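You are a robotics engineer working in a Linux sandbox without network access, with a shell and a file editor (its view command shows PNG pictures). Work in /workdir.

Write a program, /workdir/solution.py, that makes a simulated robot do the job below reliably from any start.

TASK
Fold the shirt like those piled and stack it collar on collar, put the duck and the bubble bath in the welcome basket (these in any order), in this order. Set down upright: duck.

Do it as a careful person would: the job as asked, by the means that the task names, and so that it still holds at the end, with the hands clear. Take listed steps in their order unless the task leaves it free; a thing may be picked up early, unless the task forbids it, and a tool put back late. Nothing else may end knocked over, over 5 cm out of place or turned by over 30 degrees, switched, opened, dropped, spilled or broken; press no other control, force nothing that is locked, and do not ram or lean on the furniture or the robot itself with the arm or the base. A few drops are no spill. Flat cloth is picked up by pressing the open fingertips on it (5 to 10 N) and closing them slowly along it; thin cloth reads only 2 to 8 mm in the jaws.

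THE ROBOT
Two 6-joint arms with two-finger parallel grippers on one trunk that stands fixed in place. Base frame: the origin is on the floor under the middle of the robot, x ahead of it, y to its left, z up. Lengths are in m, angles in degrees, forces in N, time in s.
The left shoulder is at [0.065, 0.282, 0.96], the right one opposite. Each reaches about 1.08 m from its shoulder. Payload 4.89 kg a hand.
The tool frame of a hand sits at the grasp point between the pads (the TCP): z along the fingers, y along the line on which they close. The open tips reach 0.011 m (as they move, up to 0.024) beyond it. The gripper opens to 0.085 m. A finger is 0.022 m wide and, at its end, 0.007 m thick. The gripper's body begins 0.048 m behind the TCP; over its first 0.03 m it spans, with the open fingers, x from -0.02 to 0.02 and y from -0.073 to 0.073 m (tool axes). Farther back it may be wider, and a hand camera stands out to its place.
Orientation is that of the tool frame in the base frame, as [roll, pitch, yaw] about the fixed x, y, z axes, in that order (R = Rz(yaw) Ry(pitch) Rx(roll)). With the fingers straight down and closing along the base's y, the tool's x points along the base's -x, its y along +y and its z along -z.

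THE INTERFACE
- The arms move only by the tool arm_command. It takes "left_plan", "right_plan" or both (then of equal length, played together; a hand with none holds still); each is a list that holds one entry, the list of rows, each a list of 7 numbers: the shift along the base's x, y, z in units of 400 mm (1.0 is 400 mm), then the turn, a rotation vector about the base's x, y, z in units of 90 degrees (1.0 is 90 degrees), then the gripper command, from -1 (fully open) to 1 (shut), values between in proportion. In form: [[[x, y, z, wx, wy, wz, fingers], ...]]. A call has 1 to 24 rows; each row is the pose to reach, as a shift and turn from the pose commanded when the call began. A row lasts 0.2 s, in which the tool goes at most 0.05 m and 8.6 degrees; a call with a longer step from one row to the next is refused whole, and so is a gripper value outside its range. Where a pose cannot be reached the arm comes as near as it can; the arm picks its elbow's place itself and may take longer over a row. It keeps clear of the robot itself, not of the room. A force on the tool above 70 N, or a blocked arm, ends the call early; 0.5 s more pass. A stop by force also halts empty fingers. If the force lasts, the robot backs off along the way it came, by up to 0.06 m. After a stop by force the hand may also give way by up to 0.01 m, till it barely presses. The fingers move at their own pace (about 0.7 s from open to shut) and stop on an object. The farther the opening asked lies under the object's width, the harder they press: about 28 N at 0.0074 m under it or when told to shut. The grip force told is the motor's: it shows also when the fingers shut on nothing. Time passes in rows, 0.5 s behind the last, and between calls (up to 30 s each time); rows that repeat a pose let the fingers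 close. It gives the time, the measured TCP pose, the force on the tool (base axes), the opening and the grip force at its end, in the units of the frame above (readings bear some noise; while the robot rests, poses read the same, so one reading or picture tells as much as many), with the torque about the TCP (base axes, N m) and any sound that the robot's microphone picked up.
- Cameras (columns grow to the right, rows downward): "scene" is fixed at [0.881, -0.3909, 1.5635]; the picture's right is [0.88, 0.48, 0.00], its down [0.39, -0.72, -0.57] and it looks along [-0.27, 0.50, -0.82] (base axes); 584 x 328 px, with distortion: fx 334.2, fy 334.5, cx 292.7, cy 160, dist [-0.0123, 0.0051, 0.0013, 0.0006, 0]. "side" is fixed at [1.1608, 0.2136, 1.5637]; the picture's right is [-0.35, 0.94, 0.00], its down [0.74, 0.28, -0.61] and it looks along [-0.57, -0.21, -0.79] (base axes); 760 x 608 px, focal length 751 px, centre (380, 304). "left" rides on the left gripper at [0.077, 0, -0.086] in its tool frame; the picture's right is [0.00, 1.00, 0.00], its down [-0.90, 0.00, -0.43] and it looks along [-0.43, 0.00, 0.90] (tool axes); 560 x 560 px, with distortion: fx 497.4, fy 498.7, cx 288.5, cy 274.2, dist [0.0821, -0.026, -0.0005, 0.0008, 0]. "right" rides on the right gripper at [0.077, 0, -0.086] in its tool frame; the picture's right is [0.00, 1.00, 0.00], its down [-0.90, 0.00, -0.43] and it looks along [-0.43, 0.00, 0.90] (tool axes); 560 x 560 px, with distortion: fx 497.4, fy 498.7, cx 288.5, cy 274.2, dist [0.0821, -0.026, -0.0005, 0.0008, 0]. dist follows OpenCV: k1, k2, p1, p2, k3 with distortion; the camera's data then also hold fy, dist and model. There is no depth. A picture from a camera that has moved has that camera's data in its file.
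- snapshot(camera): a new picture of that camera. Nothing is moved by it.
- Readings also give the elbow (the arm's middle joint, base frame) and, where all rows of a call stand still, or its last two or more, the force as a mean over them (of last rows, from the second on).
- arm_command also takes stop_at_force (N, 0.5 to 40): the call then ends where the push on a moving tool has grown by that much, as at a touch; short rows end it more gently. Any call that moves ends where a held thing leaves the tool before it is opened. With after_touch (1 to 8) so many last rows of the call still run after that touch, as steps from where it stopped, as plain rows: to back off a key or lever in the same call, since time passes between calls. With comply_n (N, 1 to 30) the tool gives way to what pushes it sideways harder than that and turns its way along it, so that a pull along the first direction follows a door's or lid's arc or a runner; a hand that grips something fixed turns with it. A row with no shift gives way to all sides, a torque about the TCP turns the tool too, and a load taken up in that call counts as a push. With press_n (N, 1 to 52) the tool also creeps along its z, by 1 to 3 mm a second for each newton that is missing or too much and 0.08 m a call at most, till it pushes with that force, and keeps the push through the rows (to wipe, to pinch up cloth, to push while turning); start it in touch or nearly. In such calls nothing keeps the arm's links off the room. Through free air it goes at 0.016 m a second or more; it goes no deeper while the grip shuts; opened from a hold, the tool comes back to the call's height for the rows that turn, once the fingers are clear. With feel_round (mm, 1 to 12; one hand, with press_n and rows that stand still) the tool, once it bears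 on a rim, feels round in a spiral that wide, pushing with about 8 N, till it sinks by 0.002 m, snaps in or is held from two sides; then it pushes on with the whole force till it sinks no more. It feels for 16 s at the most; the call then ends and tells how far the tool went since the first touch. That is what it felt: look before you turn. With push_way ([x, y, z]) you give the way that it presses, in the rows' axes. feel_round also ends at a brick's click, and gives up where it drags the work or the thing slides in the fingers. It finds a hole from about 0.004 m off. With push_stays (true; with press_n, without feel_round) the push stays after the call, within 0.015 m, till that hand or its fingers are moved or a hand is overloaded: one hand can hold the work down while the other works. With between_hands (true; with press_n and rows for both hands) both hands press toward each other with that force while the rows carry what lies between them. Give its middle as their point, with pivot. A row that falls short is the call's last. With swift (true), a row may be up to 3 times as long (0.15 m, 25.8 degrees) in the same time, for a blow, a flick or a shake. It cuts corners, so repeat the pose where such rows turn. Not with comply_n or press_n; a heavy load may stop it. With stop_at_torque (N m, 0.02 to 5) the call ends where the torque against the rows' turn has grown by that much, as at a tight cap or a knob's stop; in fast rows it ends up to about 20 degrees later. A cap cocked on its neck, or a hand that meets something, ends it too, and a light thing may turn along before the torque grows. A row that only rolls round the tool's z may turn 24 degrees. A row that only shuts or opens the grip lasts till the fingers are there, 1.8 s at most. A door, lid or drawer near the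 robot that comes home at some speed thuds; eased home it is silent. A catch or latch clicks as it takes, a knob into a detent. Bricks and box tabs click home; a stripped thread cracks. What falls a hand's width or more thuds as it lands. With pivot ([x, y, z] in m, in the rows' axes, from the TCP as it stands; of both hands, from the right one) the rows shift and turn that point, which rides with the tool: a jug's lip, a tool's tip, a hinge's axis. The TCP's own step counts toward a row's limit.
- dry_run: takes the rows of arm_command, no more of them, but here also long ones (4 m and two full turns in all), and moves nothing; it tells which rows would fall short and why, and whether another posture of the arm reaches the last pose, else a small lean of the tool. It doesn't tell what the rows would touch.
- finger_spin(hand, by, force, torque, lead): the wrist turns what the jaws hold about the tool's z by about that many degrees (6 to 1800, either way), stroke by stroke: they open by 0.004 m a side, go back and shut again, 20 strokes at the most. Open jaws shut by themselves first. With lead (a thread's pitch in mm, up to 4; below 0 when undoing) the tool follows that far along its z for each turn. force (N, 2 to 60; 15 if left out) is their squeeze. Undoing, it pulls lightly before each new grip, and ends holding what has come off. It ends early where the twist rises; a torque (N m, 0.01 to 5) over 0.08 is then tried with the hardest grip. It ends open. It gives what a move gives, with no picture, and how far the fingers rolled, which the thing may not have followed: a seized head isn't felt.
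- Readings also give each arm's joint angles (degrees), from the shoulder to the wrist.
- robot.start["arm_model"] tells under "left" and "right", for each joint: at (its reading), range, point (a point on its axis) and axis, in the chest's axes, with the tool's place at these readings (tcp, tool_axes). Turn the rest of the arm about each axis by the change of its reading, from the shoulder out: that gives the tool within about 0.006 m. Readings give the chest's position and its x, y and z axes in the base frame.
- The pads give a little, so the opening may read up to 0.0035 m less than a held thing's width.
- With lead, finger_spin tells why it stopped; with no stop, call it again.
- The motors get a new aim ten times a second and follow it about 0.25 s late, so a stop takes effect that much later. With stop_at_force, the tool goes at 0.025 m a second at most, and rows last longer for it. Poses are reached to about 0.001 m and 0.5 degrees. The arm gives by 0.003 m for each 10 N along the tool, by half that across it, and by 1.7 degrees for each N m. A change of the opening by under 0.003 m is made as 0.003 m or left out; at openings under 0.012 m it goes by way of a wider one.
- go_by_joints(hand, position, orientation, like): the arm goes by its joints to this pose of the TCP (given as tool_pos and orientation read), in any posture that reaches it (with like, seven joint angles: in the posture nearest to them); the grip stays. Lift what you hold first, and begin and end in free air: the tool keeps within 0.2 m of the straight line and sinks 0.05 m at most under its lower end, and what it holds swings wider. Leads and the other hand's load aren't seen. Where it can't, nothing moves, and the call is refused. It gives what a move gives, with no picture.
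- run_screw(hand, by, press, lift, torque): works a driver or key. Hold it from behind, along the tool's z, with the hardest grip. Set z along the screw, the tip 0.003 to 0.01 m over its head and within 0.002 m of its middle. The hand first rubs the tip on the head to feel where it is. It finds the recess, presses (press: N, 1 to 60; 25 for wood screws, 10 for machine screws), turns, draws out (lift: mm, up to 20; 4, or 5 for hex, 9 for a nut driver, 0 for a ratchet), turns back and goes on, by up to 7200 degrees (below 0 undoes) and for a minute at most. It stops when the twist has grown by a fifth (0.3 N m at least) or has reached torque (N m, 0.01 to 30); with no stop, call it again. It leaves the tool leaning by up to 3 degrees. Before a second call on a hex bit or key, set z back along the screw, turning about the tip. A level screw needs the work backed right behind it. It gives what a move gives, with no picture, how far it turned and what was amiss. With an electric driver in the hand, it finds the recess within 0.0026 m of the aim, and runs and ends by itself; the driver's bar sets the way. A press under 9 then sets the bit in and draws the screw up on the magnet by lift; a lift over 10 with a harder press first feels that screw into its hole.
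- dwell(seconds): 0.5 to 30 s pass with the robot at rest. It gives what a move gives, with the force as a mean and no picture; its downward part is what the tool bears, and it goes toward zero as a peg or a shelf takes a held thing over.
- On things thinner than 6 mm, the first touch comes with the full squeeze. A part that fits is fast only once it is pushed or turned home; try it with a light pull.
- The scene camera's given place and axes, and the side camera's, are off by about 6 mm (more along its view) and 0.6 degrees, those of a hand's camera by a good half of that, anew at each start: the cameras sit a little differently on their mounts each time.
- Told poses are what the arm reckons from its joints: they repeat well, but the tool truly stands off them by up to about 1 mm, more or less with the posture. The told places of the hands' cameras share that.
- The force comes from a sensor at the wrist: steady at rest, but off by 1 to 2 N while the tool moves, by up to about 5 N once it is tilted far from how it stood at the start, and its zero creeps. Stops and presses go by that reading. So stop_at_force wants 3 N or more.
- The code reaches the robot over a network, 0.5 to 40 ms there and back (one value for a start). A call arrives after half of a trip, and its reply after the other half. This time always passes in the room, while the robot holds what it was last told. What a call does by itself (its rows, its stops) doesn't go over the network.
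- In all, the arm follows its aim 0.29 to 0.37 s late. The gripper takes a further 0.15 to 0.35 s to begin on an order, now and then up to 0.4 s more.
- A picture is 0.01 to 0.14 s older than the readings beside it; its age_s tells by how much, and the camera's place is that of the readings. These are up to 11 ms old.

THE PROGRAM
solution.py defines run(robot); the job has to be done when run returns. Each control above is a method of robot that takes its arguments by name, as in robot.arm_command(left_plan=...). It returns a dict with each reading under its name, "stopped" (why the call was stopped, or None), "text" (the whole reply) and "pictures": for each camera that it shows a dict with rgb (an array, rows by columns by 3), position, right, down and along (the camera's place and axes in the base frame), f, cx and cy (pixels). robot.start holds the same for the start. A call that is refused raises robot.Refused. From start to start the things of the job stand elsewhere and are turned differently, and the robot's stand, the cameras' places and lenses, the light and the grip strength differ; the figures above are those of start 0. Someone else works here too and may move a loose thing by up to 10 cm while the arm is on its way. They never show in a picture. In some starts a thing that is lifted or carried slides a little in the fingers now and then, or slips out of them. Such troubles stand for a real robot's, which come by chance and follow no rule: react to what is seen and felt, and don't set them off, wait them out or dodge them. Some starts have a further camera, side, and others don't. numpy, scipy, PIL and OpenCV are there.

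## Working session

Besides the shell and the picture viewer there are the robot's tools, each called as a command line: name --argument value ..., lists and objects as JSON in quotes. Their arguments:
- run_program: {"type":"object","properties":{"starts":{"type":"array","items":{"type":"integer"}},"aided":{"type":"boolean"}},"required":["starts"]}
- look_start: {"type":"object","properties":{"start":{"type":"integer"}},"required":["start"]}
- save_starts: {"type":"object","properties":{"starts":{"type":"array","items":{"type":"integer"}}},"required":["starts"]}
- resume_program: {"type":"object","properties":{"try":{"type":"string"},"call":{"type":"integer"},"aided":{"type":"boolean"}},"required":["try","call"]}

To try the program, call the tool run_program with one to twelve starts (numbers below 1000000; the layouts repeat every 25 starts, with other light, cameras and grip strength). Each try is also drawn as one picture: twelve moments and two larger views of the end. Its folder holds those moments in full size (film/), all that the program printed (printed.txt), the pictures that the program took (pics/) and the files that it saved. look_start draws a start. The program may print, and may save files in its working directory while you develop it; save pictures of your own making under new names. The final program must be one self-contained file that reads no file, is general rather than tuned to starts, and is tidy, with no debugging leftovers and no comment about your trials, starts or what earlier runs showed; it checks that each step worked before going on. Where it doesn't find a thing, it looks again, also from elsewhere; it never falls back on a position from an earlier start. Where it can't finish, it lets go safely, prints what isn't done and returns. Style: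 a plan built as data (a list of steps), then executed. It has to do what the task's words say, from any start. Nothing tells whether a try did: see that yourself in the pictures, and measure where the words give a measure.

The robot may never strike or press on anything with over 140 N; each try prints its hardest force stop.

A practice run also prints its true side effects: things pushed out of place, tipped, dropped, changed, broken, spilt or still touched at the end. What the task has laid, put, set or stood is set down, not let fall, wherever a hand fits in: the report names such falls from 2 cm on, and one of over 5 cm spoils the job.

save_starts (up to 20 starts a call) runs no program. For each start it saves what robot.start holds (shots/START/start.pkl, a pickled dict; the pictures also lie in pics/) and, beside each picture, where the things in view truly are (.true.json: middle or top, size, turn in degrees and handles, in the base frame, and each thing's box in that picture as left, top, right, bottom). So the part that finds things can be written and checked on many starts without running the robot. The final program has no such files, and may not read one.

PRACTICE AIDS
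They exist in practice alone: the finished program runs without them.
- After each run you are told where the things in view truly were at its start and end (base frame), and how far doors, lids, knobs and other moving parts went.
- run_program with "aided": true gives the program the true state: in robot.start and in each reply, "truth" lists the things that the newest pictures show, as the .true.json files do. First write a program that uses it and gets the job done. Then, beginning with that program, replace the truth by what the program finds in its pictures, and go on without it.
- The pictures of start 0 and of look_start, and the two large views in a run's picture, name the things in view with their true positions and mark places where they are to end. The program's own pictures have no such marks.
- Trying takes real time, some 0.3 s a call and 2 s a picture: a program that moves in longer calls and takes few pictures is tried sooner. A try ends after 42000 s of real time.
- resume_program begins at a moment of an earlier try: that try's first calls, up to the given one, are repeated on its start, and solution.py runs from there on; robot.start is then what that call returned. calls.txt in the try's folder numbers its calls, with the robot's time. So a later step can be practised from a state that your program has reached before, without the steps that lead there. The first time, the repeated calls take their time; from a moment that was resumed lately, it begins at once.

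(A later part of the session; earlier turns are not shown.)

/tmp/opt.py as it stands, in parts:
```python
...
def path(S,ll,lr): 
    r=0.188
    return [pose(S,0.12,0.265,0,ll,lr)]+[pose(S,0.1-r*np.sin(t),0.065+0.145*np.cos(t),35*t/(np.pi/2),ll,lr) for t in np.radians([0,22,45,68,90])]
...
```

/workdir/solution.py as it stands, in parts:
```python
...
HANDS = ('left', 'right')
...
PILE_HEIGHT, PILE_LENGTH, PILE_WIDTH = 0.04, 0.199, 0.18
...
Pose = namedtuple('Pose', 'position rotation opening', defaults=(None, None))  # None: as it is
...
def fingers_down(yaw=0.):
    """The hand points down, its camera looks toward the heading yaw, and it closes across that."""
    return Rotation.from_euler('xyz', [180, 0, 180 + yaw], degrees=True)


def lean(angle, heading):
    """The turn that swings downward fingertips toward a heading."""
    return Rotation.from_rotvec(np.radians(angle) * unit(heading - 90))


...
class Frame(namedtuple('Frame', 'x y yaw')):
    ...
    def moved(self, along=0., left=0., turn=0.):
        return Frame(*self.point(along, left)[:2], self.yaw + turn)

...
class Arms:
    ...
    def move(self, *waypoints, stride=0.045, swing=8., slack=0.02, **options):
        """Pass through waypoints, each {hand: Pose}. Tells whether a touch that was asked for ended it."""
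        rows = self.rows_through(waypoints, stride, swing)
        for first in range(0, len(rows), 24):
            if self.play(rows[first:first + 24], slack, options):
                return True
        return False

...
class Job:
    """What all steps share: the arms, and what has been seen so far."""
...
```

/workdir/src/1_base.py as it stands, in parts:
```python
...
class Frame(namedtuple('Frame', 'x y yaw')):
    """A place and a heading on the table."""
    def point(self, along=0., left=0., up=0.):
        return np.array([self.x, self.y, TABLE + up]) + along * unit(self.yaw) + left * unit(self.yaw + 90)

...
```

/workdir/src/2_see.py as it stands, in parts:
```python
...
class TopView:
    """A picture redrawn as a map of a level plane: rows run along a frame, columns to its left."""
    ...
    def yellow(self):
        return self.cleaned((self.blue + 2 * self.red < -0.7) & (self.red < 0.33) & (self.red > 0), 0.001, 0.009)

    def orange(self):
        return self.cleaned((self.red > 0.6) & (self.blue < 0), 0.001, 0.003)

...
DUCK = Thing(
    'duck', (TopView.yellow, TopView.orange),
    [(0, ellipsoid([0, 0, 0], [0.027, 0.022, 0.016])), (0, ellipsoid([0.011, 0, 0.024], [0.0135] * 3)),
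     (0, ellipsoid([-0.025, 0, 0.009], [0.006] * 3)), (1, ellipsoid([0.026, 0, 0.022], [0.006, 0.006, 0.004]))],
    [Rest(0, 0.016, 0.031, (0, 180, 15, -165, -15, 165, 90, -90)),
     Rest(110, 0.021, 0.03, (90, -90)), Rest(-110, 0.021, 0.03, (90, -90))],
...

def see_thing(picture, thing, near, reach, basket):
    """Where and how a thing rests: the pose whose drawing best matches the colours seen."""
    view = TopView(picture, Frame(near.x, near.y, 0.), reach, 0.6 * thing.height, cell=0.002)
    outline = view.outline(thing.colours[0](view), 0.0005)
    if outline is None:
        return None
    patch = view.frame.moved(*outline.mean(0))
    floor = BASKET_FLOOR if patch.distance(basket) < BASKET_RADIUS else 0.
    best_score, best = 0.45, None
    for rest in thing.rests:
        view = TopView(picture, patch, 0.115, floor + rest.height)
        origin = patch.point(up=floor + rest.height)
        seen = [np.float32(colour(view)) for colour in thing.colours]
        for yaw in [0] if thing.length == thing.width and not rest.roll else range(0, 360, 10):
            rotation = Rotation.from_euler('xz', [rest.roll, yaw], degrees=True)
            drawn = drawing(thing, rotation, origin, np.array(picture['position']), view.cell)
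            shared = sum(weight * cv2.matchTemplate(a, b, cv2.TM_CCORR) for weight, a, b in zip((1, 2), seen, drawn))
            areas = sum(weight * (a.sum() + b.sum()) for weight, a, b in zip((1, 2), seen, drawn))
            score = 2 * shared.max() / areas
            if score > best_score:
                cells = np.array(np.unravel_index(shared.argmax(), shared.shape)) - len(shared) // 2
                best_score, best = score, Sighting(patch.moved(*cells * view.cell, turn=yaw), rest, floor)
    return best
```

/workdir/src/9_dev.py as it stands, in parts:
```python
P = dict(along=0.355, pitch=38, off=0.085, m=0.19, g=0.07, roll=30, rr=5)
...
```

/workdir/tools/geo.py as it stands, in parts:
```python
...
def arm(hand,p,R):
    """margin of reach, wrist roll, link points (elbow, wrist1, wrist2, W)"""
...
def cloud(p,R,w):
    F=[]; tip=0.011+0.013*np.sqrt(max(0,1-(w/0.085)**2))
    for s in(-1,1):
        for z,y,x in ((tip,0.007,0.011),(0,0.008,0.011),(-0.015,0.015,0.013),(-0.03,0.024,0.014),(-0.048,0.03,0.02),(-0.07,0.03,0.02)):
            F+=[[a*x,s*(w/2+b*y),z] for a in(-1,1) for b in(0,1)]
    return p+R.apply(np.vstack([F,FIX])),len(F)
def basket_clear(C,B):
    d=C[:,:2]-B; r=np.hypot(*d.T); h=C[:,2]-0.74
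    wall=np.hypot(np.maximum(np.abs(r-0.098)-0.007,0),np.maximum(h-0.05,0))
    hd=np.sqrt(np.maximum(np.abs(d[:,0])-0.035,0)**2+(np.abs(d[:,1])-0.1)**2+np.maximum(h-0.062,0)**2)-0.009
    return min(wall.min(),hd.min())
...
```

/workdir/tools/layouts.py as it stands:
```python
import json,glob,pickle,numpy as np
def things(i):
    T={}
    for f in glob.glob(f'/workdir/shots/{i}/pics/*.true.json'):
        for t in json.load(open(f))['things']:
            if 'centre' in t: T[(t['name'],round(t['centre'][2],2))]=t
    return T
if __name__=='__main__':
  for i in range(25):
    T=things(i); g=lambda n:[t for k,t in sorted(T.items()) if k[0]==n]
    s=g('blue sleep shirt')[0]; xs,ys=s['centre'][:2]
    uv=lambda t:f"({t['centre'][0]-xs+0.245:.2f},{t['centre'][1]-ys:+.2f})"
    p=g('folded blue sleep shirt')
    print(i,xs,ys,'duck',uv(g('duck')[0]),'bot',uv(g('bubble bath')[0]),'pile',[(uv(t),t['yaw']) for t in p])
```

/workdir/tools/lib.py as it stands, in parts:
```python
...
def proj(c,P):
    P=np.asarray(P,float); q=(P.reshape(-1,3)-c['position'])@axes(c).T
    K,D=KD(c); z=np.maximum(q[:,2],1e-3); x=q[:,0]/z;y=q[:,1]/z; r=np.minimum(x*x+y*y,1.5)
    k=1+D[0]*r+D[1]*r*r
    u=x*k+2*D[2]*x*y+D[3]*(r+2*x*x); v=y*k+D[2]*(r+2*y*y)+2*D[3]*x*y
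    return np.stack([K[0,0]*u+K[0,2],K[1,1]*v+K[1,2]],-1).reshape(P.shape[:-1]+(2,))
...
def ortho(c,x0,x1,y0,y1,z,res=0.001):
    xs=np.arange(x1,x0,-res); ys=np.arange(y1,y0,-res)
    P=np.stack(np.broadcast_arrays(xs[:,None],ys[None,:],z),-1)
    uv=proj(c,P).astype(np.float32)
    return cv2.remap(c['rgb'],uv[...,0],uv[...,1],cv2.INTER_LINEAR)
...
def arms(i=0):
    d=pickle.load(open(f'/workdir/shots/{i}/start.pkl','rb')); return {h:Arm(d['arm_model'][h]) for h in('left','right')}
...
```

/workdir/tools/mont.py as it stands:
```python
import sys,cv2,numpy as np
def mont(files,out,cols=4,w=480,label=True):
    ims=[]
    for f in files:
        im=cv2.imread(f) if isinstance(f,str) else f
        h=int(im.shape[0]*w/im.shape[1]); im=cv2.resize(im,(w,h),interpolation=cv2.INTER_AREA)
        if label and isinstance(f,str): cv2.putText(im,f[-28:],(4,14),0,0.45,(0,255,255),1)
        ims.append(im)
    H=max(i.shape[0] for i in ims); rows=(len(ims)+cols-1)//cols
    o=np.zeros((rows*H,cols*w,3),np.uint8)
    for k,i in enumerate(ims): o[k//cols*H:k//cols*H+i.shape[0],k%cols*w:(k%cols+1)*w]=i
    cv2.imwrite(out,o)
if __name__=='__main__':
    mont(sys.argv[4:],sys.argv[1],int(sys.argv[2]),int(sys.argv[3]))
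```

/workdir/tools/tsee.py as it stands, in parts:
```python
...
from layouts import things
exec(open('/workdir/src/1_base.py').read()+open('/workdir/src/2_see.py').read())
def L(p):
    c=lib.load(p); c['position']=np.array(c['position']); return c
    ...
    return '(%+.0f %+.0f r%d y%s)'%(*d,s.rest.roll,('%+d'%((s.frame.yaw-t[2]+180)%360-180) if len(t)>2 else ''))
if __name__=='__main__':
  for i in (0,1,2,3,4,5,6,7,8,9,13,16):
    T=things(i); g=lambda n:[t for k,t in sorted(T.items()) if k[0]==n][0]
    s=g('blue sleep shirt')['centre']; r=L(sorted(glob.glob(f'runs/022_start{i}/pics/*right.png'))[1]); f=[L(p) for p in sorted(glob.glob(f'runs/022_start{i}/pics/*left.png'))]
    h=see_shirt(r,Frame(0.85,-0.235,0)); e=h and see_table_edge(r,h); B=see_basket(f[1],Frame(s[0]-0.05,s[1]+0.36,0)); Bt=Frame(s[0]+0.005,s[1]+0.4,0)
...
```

```bash
cd /workdir && for s in 16 21 0; do echo == $s; grep -v "'blue sleep" runs/024_start$s/printed.txt | sed "s/  T {'name': 'folded blue sleep shirt', 'centre': //; s/'size': \[0.18, 0.199, 0.02\], //; s/, 'tilt.*//" | cut -c1-150 | head -$((s==0?1:14)); done; grep -n Another runs/024_start*/printed.txt; tail -12 runs/024_start2/calls.txt; ls runs/024_start2
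```

```text
== 16
survey [([0.75, 0.212, 190.0], 0, 0.0), ([0.745, 0.372, 0.0], 0, 0.0)]
strip [ 0.855 -0.096  2.     0.388  0.183] [ 0.656 -0.096  0.   ]
pile [ 0.832 -0.484 29.5    0.191  0.175]
[0.831, -0.483, 0.77], 'yaw': -60.0
[0.838, -0.486, 0.75], 'yaw': -63.0
pile [ 0.721 -0.293  6.31   0.19   0.173]
[0.72, -0.293, 0.77], 'yaw': -83.0
[0.727, -0.296, 0.75], 'yaw': -86.0
pile [ 0.721 -0.29   7.31   0.193  0.198]
[0.717, -0.291, 0.77], 'yaw': -83.0
[0.725, -0.294, 0.75], 'yaw': -85.0
pile [ 0.829 -0.483 37.5    0.198  0.201]
[0.823, -0.479, 0.77], 'yaw': -54.0
[0.831, -0.485, 0.75], 'yaw': -57.0
== 21
survey [([0.839, -0.077, 40.0], 0, 0.0), ([0.745, 0.142, 0.0], 0, 0.0)]
survey [([0.717, 0.029, 30.0], 0, 0.0), ([0.745, 0.141, 0.0], 0, 0.0)]
strip [ 0.854 -0.231  2.     0.387  0.175] [ 0.658 -0.23   0.   ]
pile [ 0.902 -0.632  3.5    0.189  0.173]
[0.903, -0.63, 0.77], 'yaw': -87.0
[0.91, -0.636, 0.75], 'yaw': -89.0
pile [ 0.734 -0.46  24.     0.2    0.183]
[0.73, -0.459, 0.77], 'yaw': -62.0
[0.753, -0.466, 0.75], 'yaw': -66.0
pile [ 0.721 -0.457 32.     0.202  0.183]
[0.715, -0.456, 0.77], 'yaw': -54.0
[0.738, -0.464, 0.75], 'yaw': -59.0
pile [ 0.713 -0.454 37.     0.201  0.199]
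[0.717, -0.456, 0.77], 'yaw': -54.0
== 0
survey [([0.781, 0.022, 130.0], 0, 0.0), ([0.703, 0.218, 0.0], 0, 0.0)]
53 87.1 s snapshot
54 87.2 s snapshot
55 91.0 s arm_command
56 92.1 s arm_command
57 93.9 s arm_command
58 95.9 s arm_command
59 103.2 s arm_command
60 106.2 s arm_command
61 114.9 s arm_command
62 116.6 s arm_command
63 117.8 s arm_command
64 121.9 s arm_command
calls.txt
film
film.png
pics
printed.txt
solution.py
```

View /workdir/runs/024_start2/film.png

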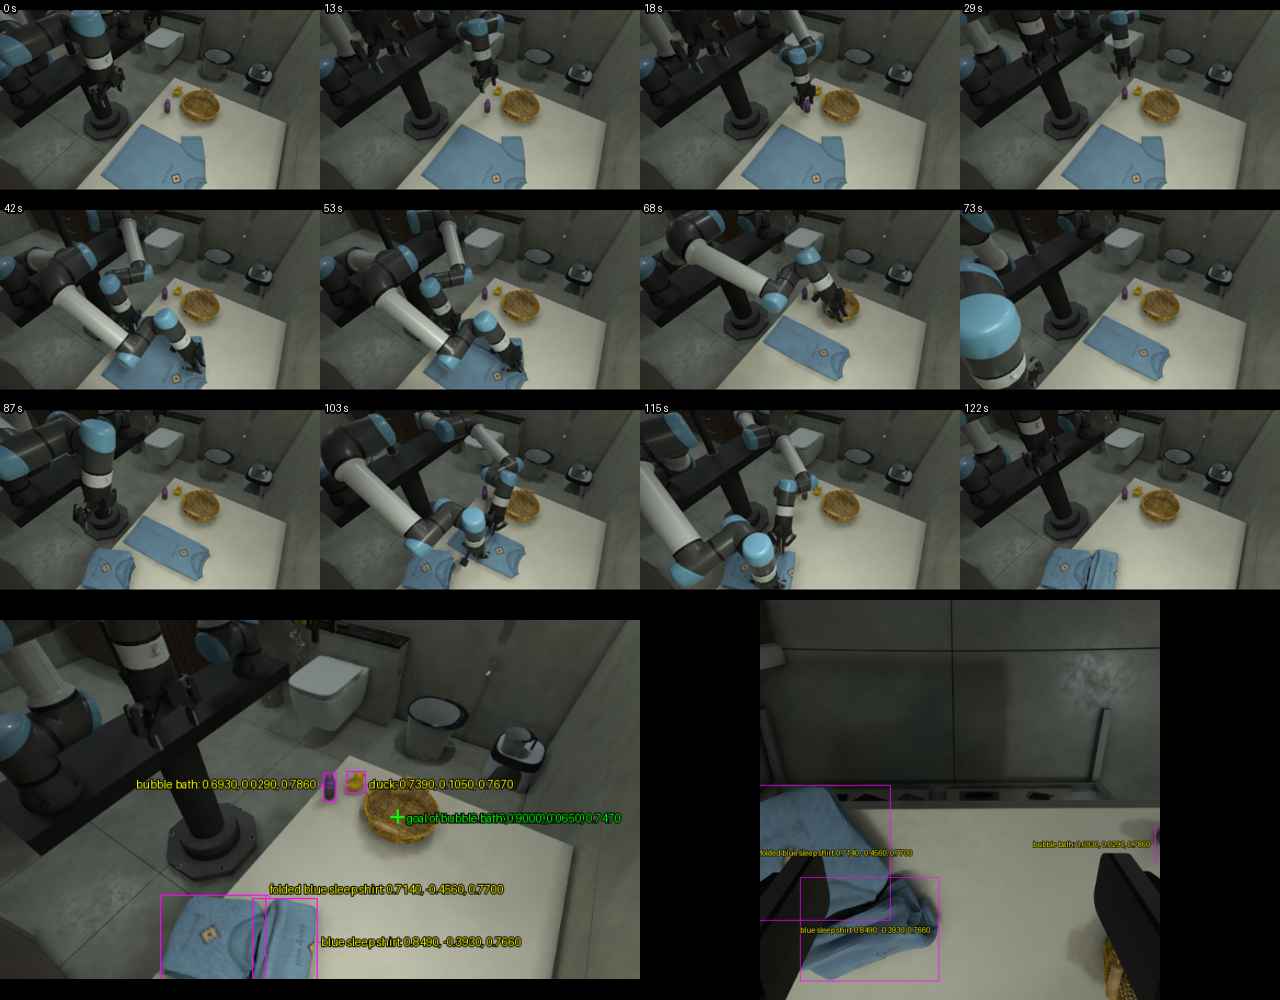

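```bash
cd /workdir && cat > tools/tops.py <<'E'
import sys,glob,json,re; sys.path.insert(0,'/workdir/tools')
from tsee import *
from mont import mont
def top(p,F,reach,h,S):
    st=np.linspace(reach,-reach,S); P=F.point(st[:,None,None],st[None,:,None],h); uv=lib.proj(p,P).astype(np.float32)
    im=cv2.remap(p['rgb'],uv[...,0],uv[...,1],cv2.INTER_LINEAR); return np.clip(im*(170/np.percentile(im,90)),0,255).astype(np.uint8)[:,:,::-1].copy()
def rect(im,reach,a,l,c=(0,255,255)):
    S=len(im); k=S/2/reach; cv2.rectangle(im,(int(S/2-l*k),int(S/2-a*k)),(int(S/2+l*k),int(S/2+a*k)),c,1)
E
cat > /tmp/v.py <<'E'
import sys; sys.path.insert(0,'/workdir/tools')
from tops import *
ims=[]
for s,k,F,y in ((16,-1,Frame(0.823,-0.479,35),-0.096),(21,-1,Frame(0.905,-0.629,8),-0.231),(0,-1,Frame(0.762,-0.498,5),-0.147)):
    f=sorted(glob.glob(f'runs/024_start{s}/pics/*right.png')); P=[L(p) for p in f]
    st=[p for p in P if abs(p['position'][2]-1.236)<0.005][0]; im=top(st,Frame(0.855-0.03*(s==0),y,2),0.21,0.01,400); rect(im,0.21,0.195,0.09); ims.append(im)
    im=top(P[-1],F,0.14,0.055,400); rect(im,0.14,0.0995,0.09); ims.append(im)
mont(ims[::2]+ims[1::2],'v/a.png',3,400)
E
python3 /tmp/v.py
```

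```text
(no output)
```

View /workdir/v/a.png

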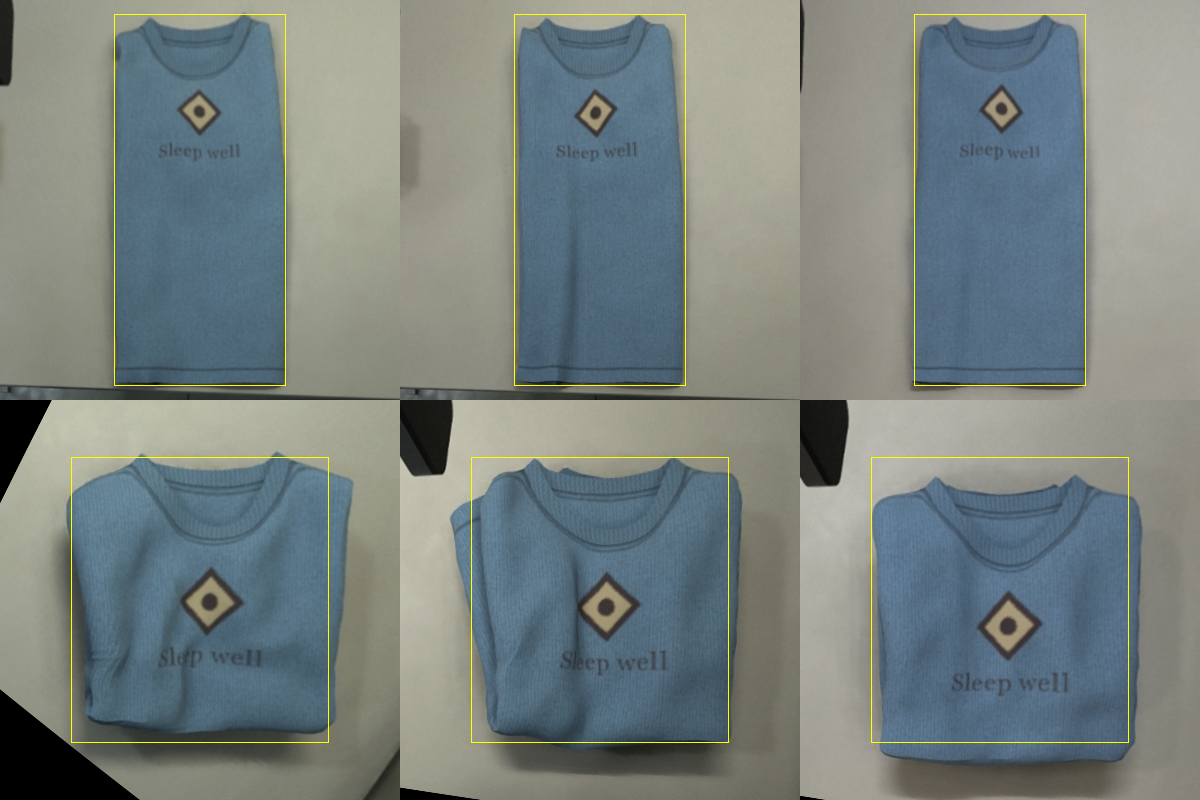

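```bash
cd /workdir && cp solution.py /tmp/sol_024.py && cat >> solution.py <<'E'

def run(robot):
    job = Job(robot); arms = job.arms
    for h in HANDS: arms.aim[h] = arms.aim[h]._replace(opening=0.)
    pile = Frame(0.713, -0.458, 24.67); middle = Frame(0.855, -0.231, 2.5).moved(-0.005)
    def hands(frame, along, up, pitch=0., roll=45., spread=0.002):
        sides, rolls = {'left': 1, 'right': -1}, {'left': roll, 'right': P['rr'] * (roll - P['roll']) / 15}
        return {hand: Pose(frame.point(along, sides[hand] * (P['g'] + spread), up),
                           lean(pitch, frame.yaw) * lean(rolls[hand], frame.yaw - 90) * fingers_down(frame.yaw + 90)) for hand in HANDS}
    arc = [hands(pile, 0.1 - 0.188 * np.sin(angle), PILE_HEIGHT + 0.025 + 0.145 * np.cos(angle), 35 * angle / (np.pi / 2)) for angle in np.linspace(0, np.pi / 2, 5)]
    try: arms.move(hands(middle, 0., 0.12, roll=(P['roll'] + 45) / 2), hands(middle, -0.02, 0.265), hands(pile, 0.12, 0.265), *arc)
    except Failed as e: print(e)
    print(arms.reading['stopped'], arms.reading['text'][:900])
E
```

```text
(no output)
```

resume_program --try "runs/024_start2" --call 59

```text
start 2: the program ran to its end; ended at 106 s after 1 calls; force stops 0; side effects: shirt pile was pushed out of place; sleep shirt is still touched; picture: runs/025_start2/film.png
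truly, at the start (base frame, m): blue sleep shirt middle [0.895, -0.335, 0.742], its own corners (two of the hem, then the upper outer ends) [[0.685, -0.191, 0.742], [0.695, -0.492, 0.743], [1.004, -0.561, 0.743], [0.988, -0.101, 0.743]], the middle of its top edge [1.075, -0.329, 0.742], 100% lying open; duck middle [0.739, 0.105, 0.767], turned 159.0 degrees; welcome basket top [0.9, 0.065, 0.747], turned 0.0 degrees; bubble bath middle [0.756, -0.046, 0.786], turned 45.0 degrees
truly, at the end (base frame, m): blue sleep shirt middle [0.825, -0.404, 0.904], its own corners (two of the hem, then the upper outer ends) [[0.792, -0.36, 0.813], [0.827, -0.462, 0.819], [0.809, -0.409, 0.842], [0.83, -0.41, 0.856]], the middle of its top edge [0.835, -0.388, 0.803], 13% lying open; duck middle [0.739, 0.105, 0.767], turned 159.0 degrees; welcome basket top [0.9, 0.065, 0.747], turned 0.0 degrees; bubble bath middle [0.693, 0.029, 0.786], turned 29.0 degrees; folded blue sleep shirt middle [0.72, -0.455, 0.77], turned -65.0 degrees; folded blue sleep shirt middle [0.729, -0.457, 0.75], turned -69.0 degrees
a hand fell 0.288 m short of its goal
None time_s: 106.3
left_tool_pos: [0.7909, -0.3309, 1.0004]
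left_orientation: [179.5, -45.0, -66.5]
left_ft_force: [4.1, -3.4, 0.5]
left_torque: [0.04, 0.26, -0.26]
left_width: 0.0056
left_gripper_force: 29.3
left_joint angles: [33.1, 79.1, 0.0, 1.0, 119.8, 66.6, 154.9]
left_elbow: [0.4058, 0.1858, 1.0399]
left hand out of reach, approached as far as the arm can: row 12 (row 12: joint 3 at its end (1 is at the shoulder); short by 0.013 m and 1.0 degrees)
right_tool_pos: [0.8513, -0.4731, 1.0017]
right_orientation: [179.8, -5.1, -65.5]
right_ft_force: [-2.0, 3.6, 0.4]
right_torque: [0.04, -0.05, 0.0]
right_width: 0.0076
right_gripper_force: 8.3
right_joint angles: [-12.2, 41.7, 0.0, 54.1, 98.7, 94.2, -126.9]
right_elbow: [0.337, -0.473, 1.2782]
left joints allow a turn about the tool's z of: [330.0, -20.0]
right joints allow a turn about the tool's z of: [300.0, -40.0]
chest position: [0.0002,
```

```bash
cd /workdir && cat > /tmp/opt.py <<'E'
import sys; sys.path.insert(0,'/workdir/tools')
from geo import *
exec(open('/workdir/src/1_base.py').read())
def pose(F,x,z,p,ll,lr=0,g=0.07):
    P=lean(p,F.yaw)
    return {'left':(F.point(x,g,z),P*lean(ll,F.yaw-90)*fingers_down(F.yaw+90)),'right':(F.point(x,-g,z),P*lean(lr,F.yaw-90)*fingers_down(F.yaw+90))}
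def path(S,ll,lr): 
    r=0.188
    return [pose(S,0.105,0.26,0,ll,lr)]+[pose(S,0.1-r*np.sin(t),0.065+0.145*np.cos(t),35*t/(np.pi/2),ll,lr) for t in np.radians([0,22,45,68,90])]
for sy in (-0.23,-0.215,-0.2):
  for ll in (40,45,50):
    out=[]
    for yaw in (22,26,30,34,38):
        ext=0.0995*np.sin(np.radians(yaw))+0.09*np.cos(np.radians(yaw)); S=Frame(0.715,sy-0.083-0.012-ext,yaw); A=[arm('left',*p['left']) for p in path(S,ll,0)]
        out.append('%d: %+.0f/%+.0f r%d'%(yaw,1000*min(a[0] for a in A[:2]),1000*min(a[0] for a in A[2:]),max(abs(a[1]) for a in A)))
    print(sy,ll,*out,sep=' | ')
  out=[]
  for ll in (25,30,35,40,45):
        F=Frame(0.655,sy,2); p=pose(F,0.185,0.02,0,ll)['left']
        out.append('%d: %+.0f b%+.0f'%(ll,1000*arm('left',*p)[0],1000*basket_clear(cloud(*p,0.05)[0],[0.9,0.065])))
  print('pinch',*out,sep=' | ')
E
python3 /tmp/opt.py
```

```text
-0.23 | 40 | 22: -19/+27 r153 | 26: -10/+28 r157 | 30: -1/+28 r161 | 34: +7/+15 r165 | 38: +14/-1 r169
-0.23 | 45 | 22: -6/+38 r154 | 26: +4/+39 r158 | 30: +13/+39 r162 | 34: +21/+23 r166 | 38: +28/+8 r170
-0.23 | 50 | 22: +5/+47 r156 | 26: +15/+49 r160 | 30: +24/+45 r163 | 34: +32/+30 r167 | 38: +40/+14 r170
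pinch | 25: +18 b+26 | 30: +27 b+16 | 35: +35 b+8 | 40: +42 b+0 | 45: +48 b-2
-0.215 | 40 | 22: -9/+38 r152 | 26: +1/+39 r156 | 30: +10/+40 r160 | 34: +18/+29 r164 | 38: +25/+13 r168
-0.215 | 45 | 22: +5/+49 r154 | 26: +14/+51 r158 | 30: +23/+52 r161 | 34: +31/+37 r165 | 38: +39/+21 r169
-0.215 | 50 | 22: +15/+58 r155 | 26: +25/+60 r159 | 30: +34/+58 r163 | 34: +43/+43 r166 | 38: +51/+28 r170
pinch | 25: +26 b+18 | 30: +35 b+9 | 35: +43 b+1 | 40: +50 b-2 | 45: +55 b-2
-0.2 | 40 | 22: +1/+49 r152 | 26: +11/+51 r156 | 30: +20/+52 r160 | 34: +28/+42 r164 | 38: +36/+26 r168
-0.2 | 45 | 22: +15/+61 r153 | 26: +24/+62 r157 | 30: +34/+63 r161 | 34: +42/+50 r165 | 38: +50/+35 r168
-0.2 | 50 | 22: +26/+69 r155 | 26: +36/+72 r158 | 30: +45/+71 r162 | 34: +54/+56 r166 | 38: +61/+41 r169
pinch | 25: +33 b+17 | 30: +43 b+12 | 35: +51 b+7 | 40: +57 b+4 | 45: +62 b+0
```

```bash
cd /workdir && cp /tmp/sol_024.py solution.py; sed -n '86,112p' runs/024_start0/calls.txt | tr '\n' ';'; ls runs/024_start0/pics | grep left.png | tr '\n' ' '; python3 - <<'E'
import sys,glob; sys.path.insert(0,'tools')
from mont import mont
f=sorted(glob.glob('runs/024_start0/pics/*left.png'))
mont([f[k] for k in (4,8,11,12,16,19,20,23,24,27)],'v/a.png',5,320)
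E
```

```text
86 152.6 s arm_command;87 153.7 s arm_command;88 155.9 s arm_command;89 157.2 s arm_command;90 158.6 s arm_command;91 159.4 s arm_command;92 161.8 s arm_command;93 161.8 s snapshot;94 162.7 s arm_command;95 162.7 s snapshot;96 164.1 s arm_command;97 164.1 s snapshot;98 166.9 s arm_command;99 166.9 s snapshot;100 168.2 s arm_command;101 171.5 s arm_command;102 173.7 s arm_command;103 177.0 s arm_command;104 178.2 s arm_command;105 180.4 s arm_command;106 181.7 s arm_command;107 183.0 s arm_command;108 183.9 s arm_command;109 186.6 s arm_command;110 186.7 s snapshot;111 187.6 s arm_command;112 187.6 s snapshot;000_left.png 010_left.png 012_left.png 014_left.png 017_left.png 031_left.png 033_left.png 035_left.png 095_left.png 097_left.png 099_left.png 101_left.png 115_left.png 117_left.png 119_left.png 121_left.png 134_left.png 136_left.png 138_left.png 141_left.png 153_left.png 155_left.png 158_left.png 160_left.png 172_left.png 174_left.png 176_left.png Traceback (most recent call last):
  File "<stdin>", line 4, in <module>
IndexError: list index out of range
```

View /workdir/v/a.png

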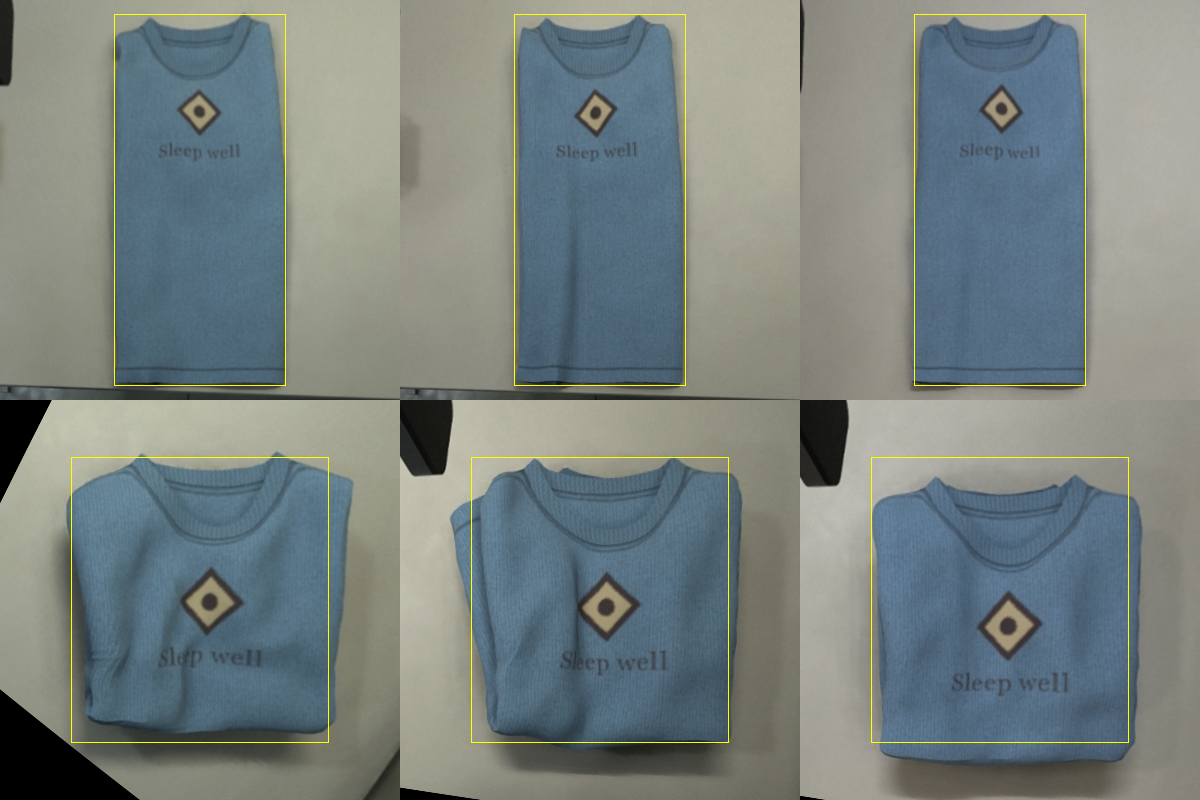

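```bash
cd /workdir && python3 tools/mont.py v/a.png 4 330 runs/024_start0/pics/{017,101,119,141,158,160,176}_left.png runs/024_start21/pics/$(ls runs/024_start21/pics | grep left.png | tail -1)
```

```text
(no output)
```

View /workdir/v/a.png

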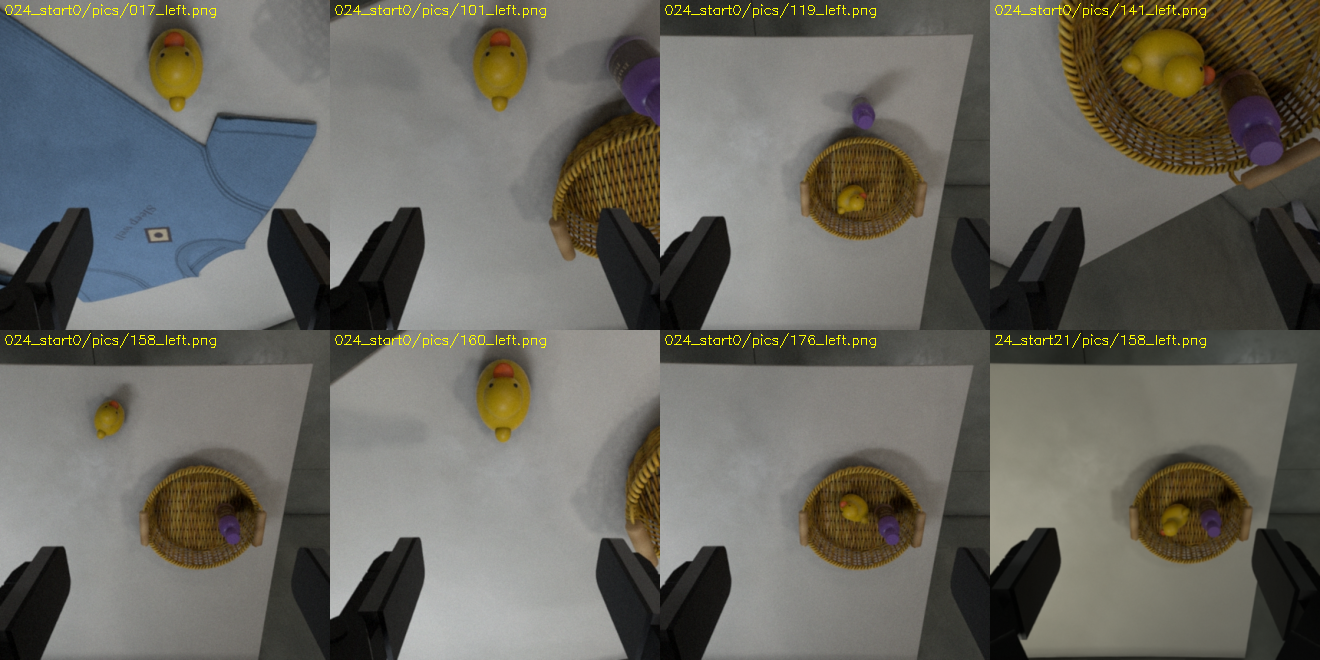

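```bash
cd /workdir && cat > /tmp/t4.py <<'E'
import sys,re; sys.path.insert(0,'/workdir/tools')
import tsee
from tsee import *
src=open('src/2_see.py').read(); src=src[src.index('def see_thing'):].replace("    return best\n","    return best_score if best else 0\n").replace('see_thing','score_thing'); exec(src)
def sc(p,Bt):
    u=score_thing(p,DUCK._replace(rests=DUCK.rests[:1]),Bt,0.4,Bt); l=score_thing(p,DUCK._replace(rests=DUCK.rests[1:]),Bt,0.4,Bt)
    return '%.0f/%.0f'%(100*(u or 0),100*(l or 0))
def BT(i):
    T=things(i%25); s=[t for k,t in sorted(T.items()) if k[0]=='blue sleep shirt'][0]['centre']; return Frame(s[0]+0.005,s[1]+0.4,0)
if __name__=='__main__':
  for i in (0,1,2,3,4,5,6,7,8,9,13,16):
    f=sorted(glob.glob(f'runs/022_start{i}/pics/*left.png')); print(i,*[sc(L(f[k]),BT(i)) for k in (1,2,5,6,11)])
  for i in (4,5,7):
    f=sorted(glob.glob(f'runs/023_start{i}/pics/*left.png')); print('lying',*[sc(L(f[k]),BT(i)) for k in (2,3,4,6)])
  print(*[sc(L(f'runs/024_start0/pics/{k}_left.png'),BT(0)) for k in ('119','138','141','176')])
  from mont import mont
  ims=[]
  for k in ('119','141','176'):
    p=L(f'runs/024_start0/pics/{k}_left.png'); F=BT(0); v=TopView(p,F,0.08,0.023); im=lib.ortho(p,F.x-0.08,F.x+0.08,F.y-0.08,F.y+0.08,0.763)[:160,:160,::-1].copy(); im=cv2.resize(im,(480,480))
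    for m,c in((v.yellow(),(0,0,255)),(v.orange(),(255,0,0))): cv2.drawContours(im,cv2.findContours(cv2.resize(m[::-1,::-1][:160,:160].copy(),(480,480),interpolation=0),cv2.RETR_LIST,1)[0],-1,c,1)
    ims.append(im)
  mont(ims,'v/a.png',3,360)
E
python3 /tmp/t4.py
```

```text
0 74/69 85/76 88/78 88/85 86/80
1 89/83 86/75 0/0 80/86 83/89
2 89/81 88/77 91/80 91/87 90/86
3 84/79 84/76 92/83 85/86 86/85
4 87/81 82/77 92/81 89/87 90/87
5 90/80 87/77 93/83 90/88 91/88
6 84/80 86/77 94/81 89/87 89/87
7 87/82 85/76 91/80 91/87 90/86
8 87/80 80/76 91/83 90/89 90/89
9 88/81 86/77 0/0 88/78 88/78
13 91/80 90/79 90/80 89/84 88/84
16 86/81 85/75 91/81 89/88 90/89
lying 86/90 78/86 84/86 86/89
lying 79/90 77/87 76/86 79/90
lying 77/88 83/88 75/86 77/88
83/84 81/85 88/83 84/82
```

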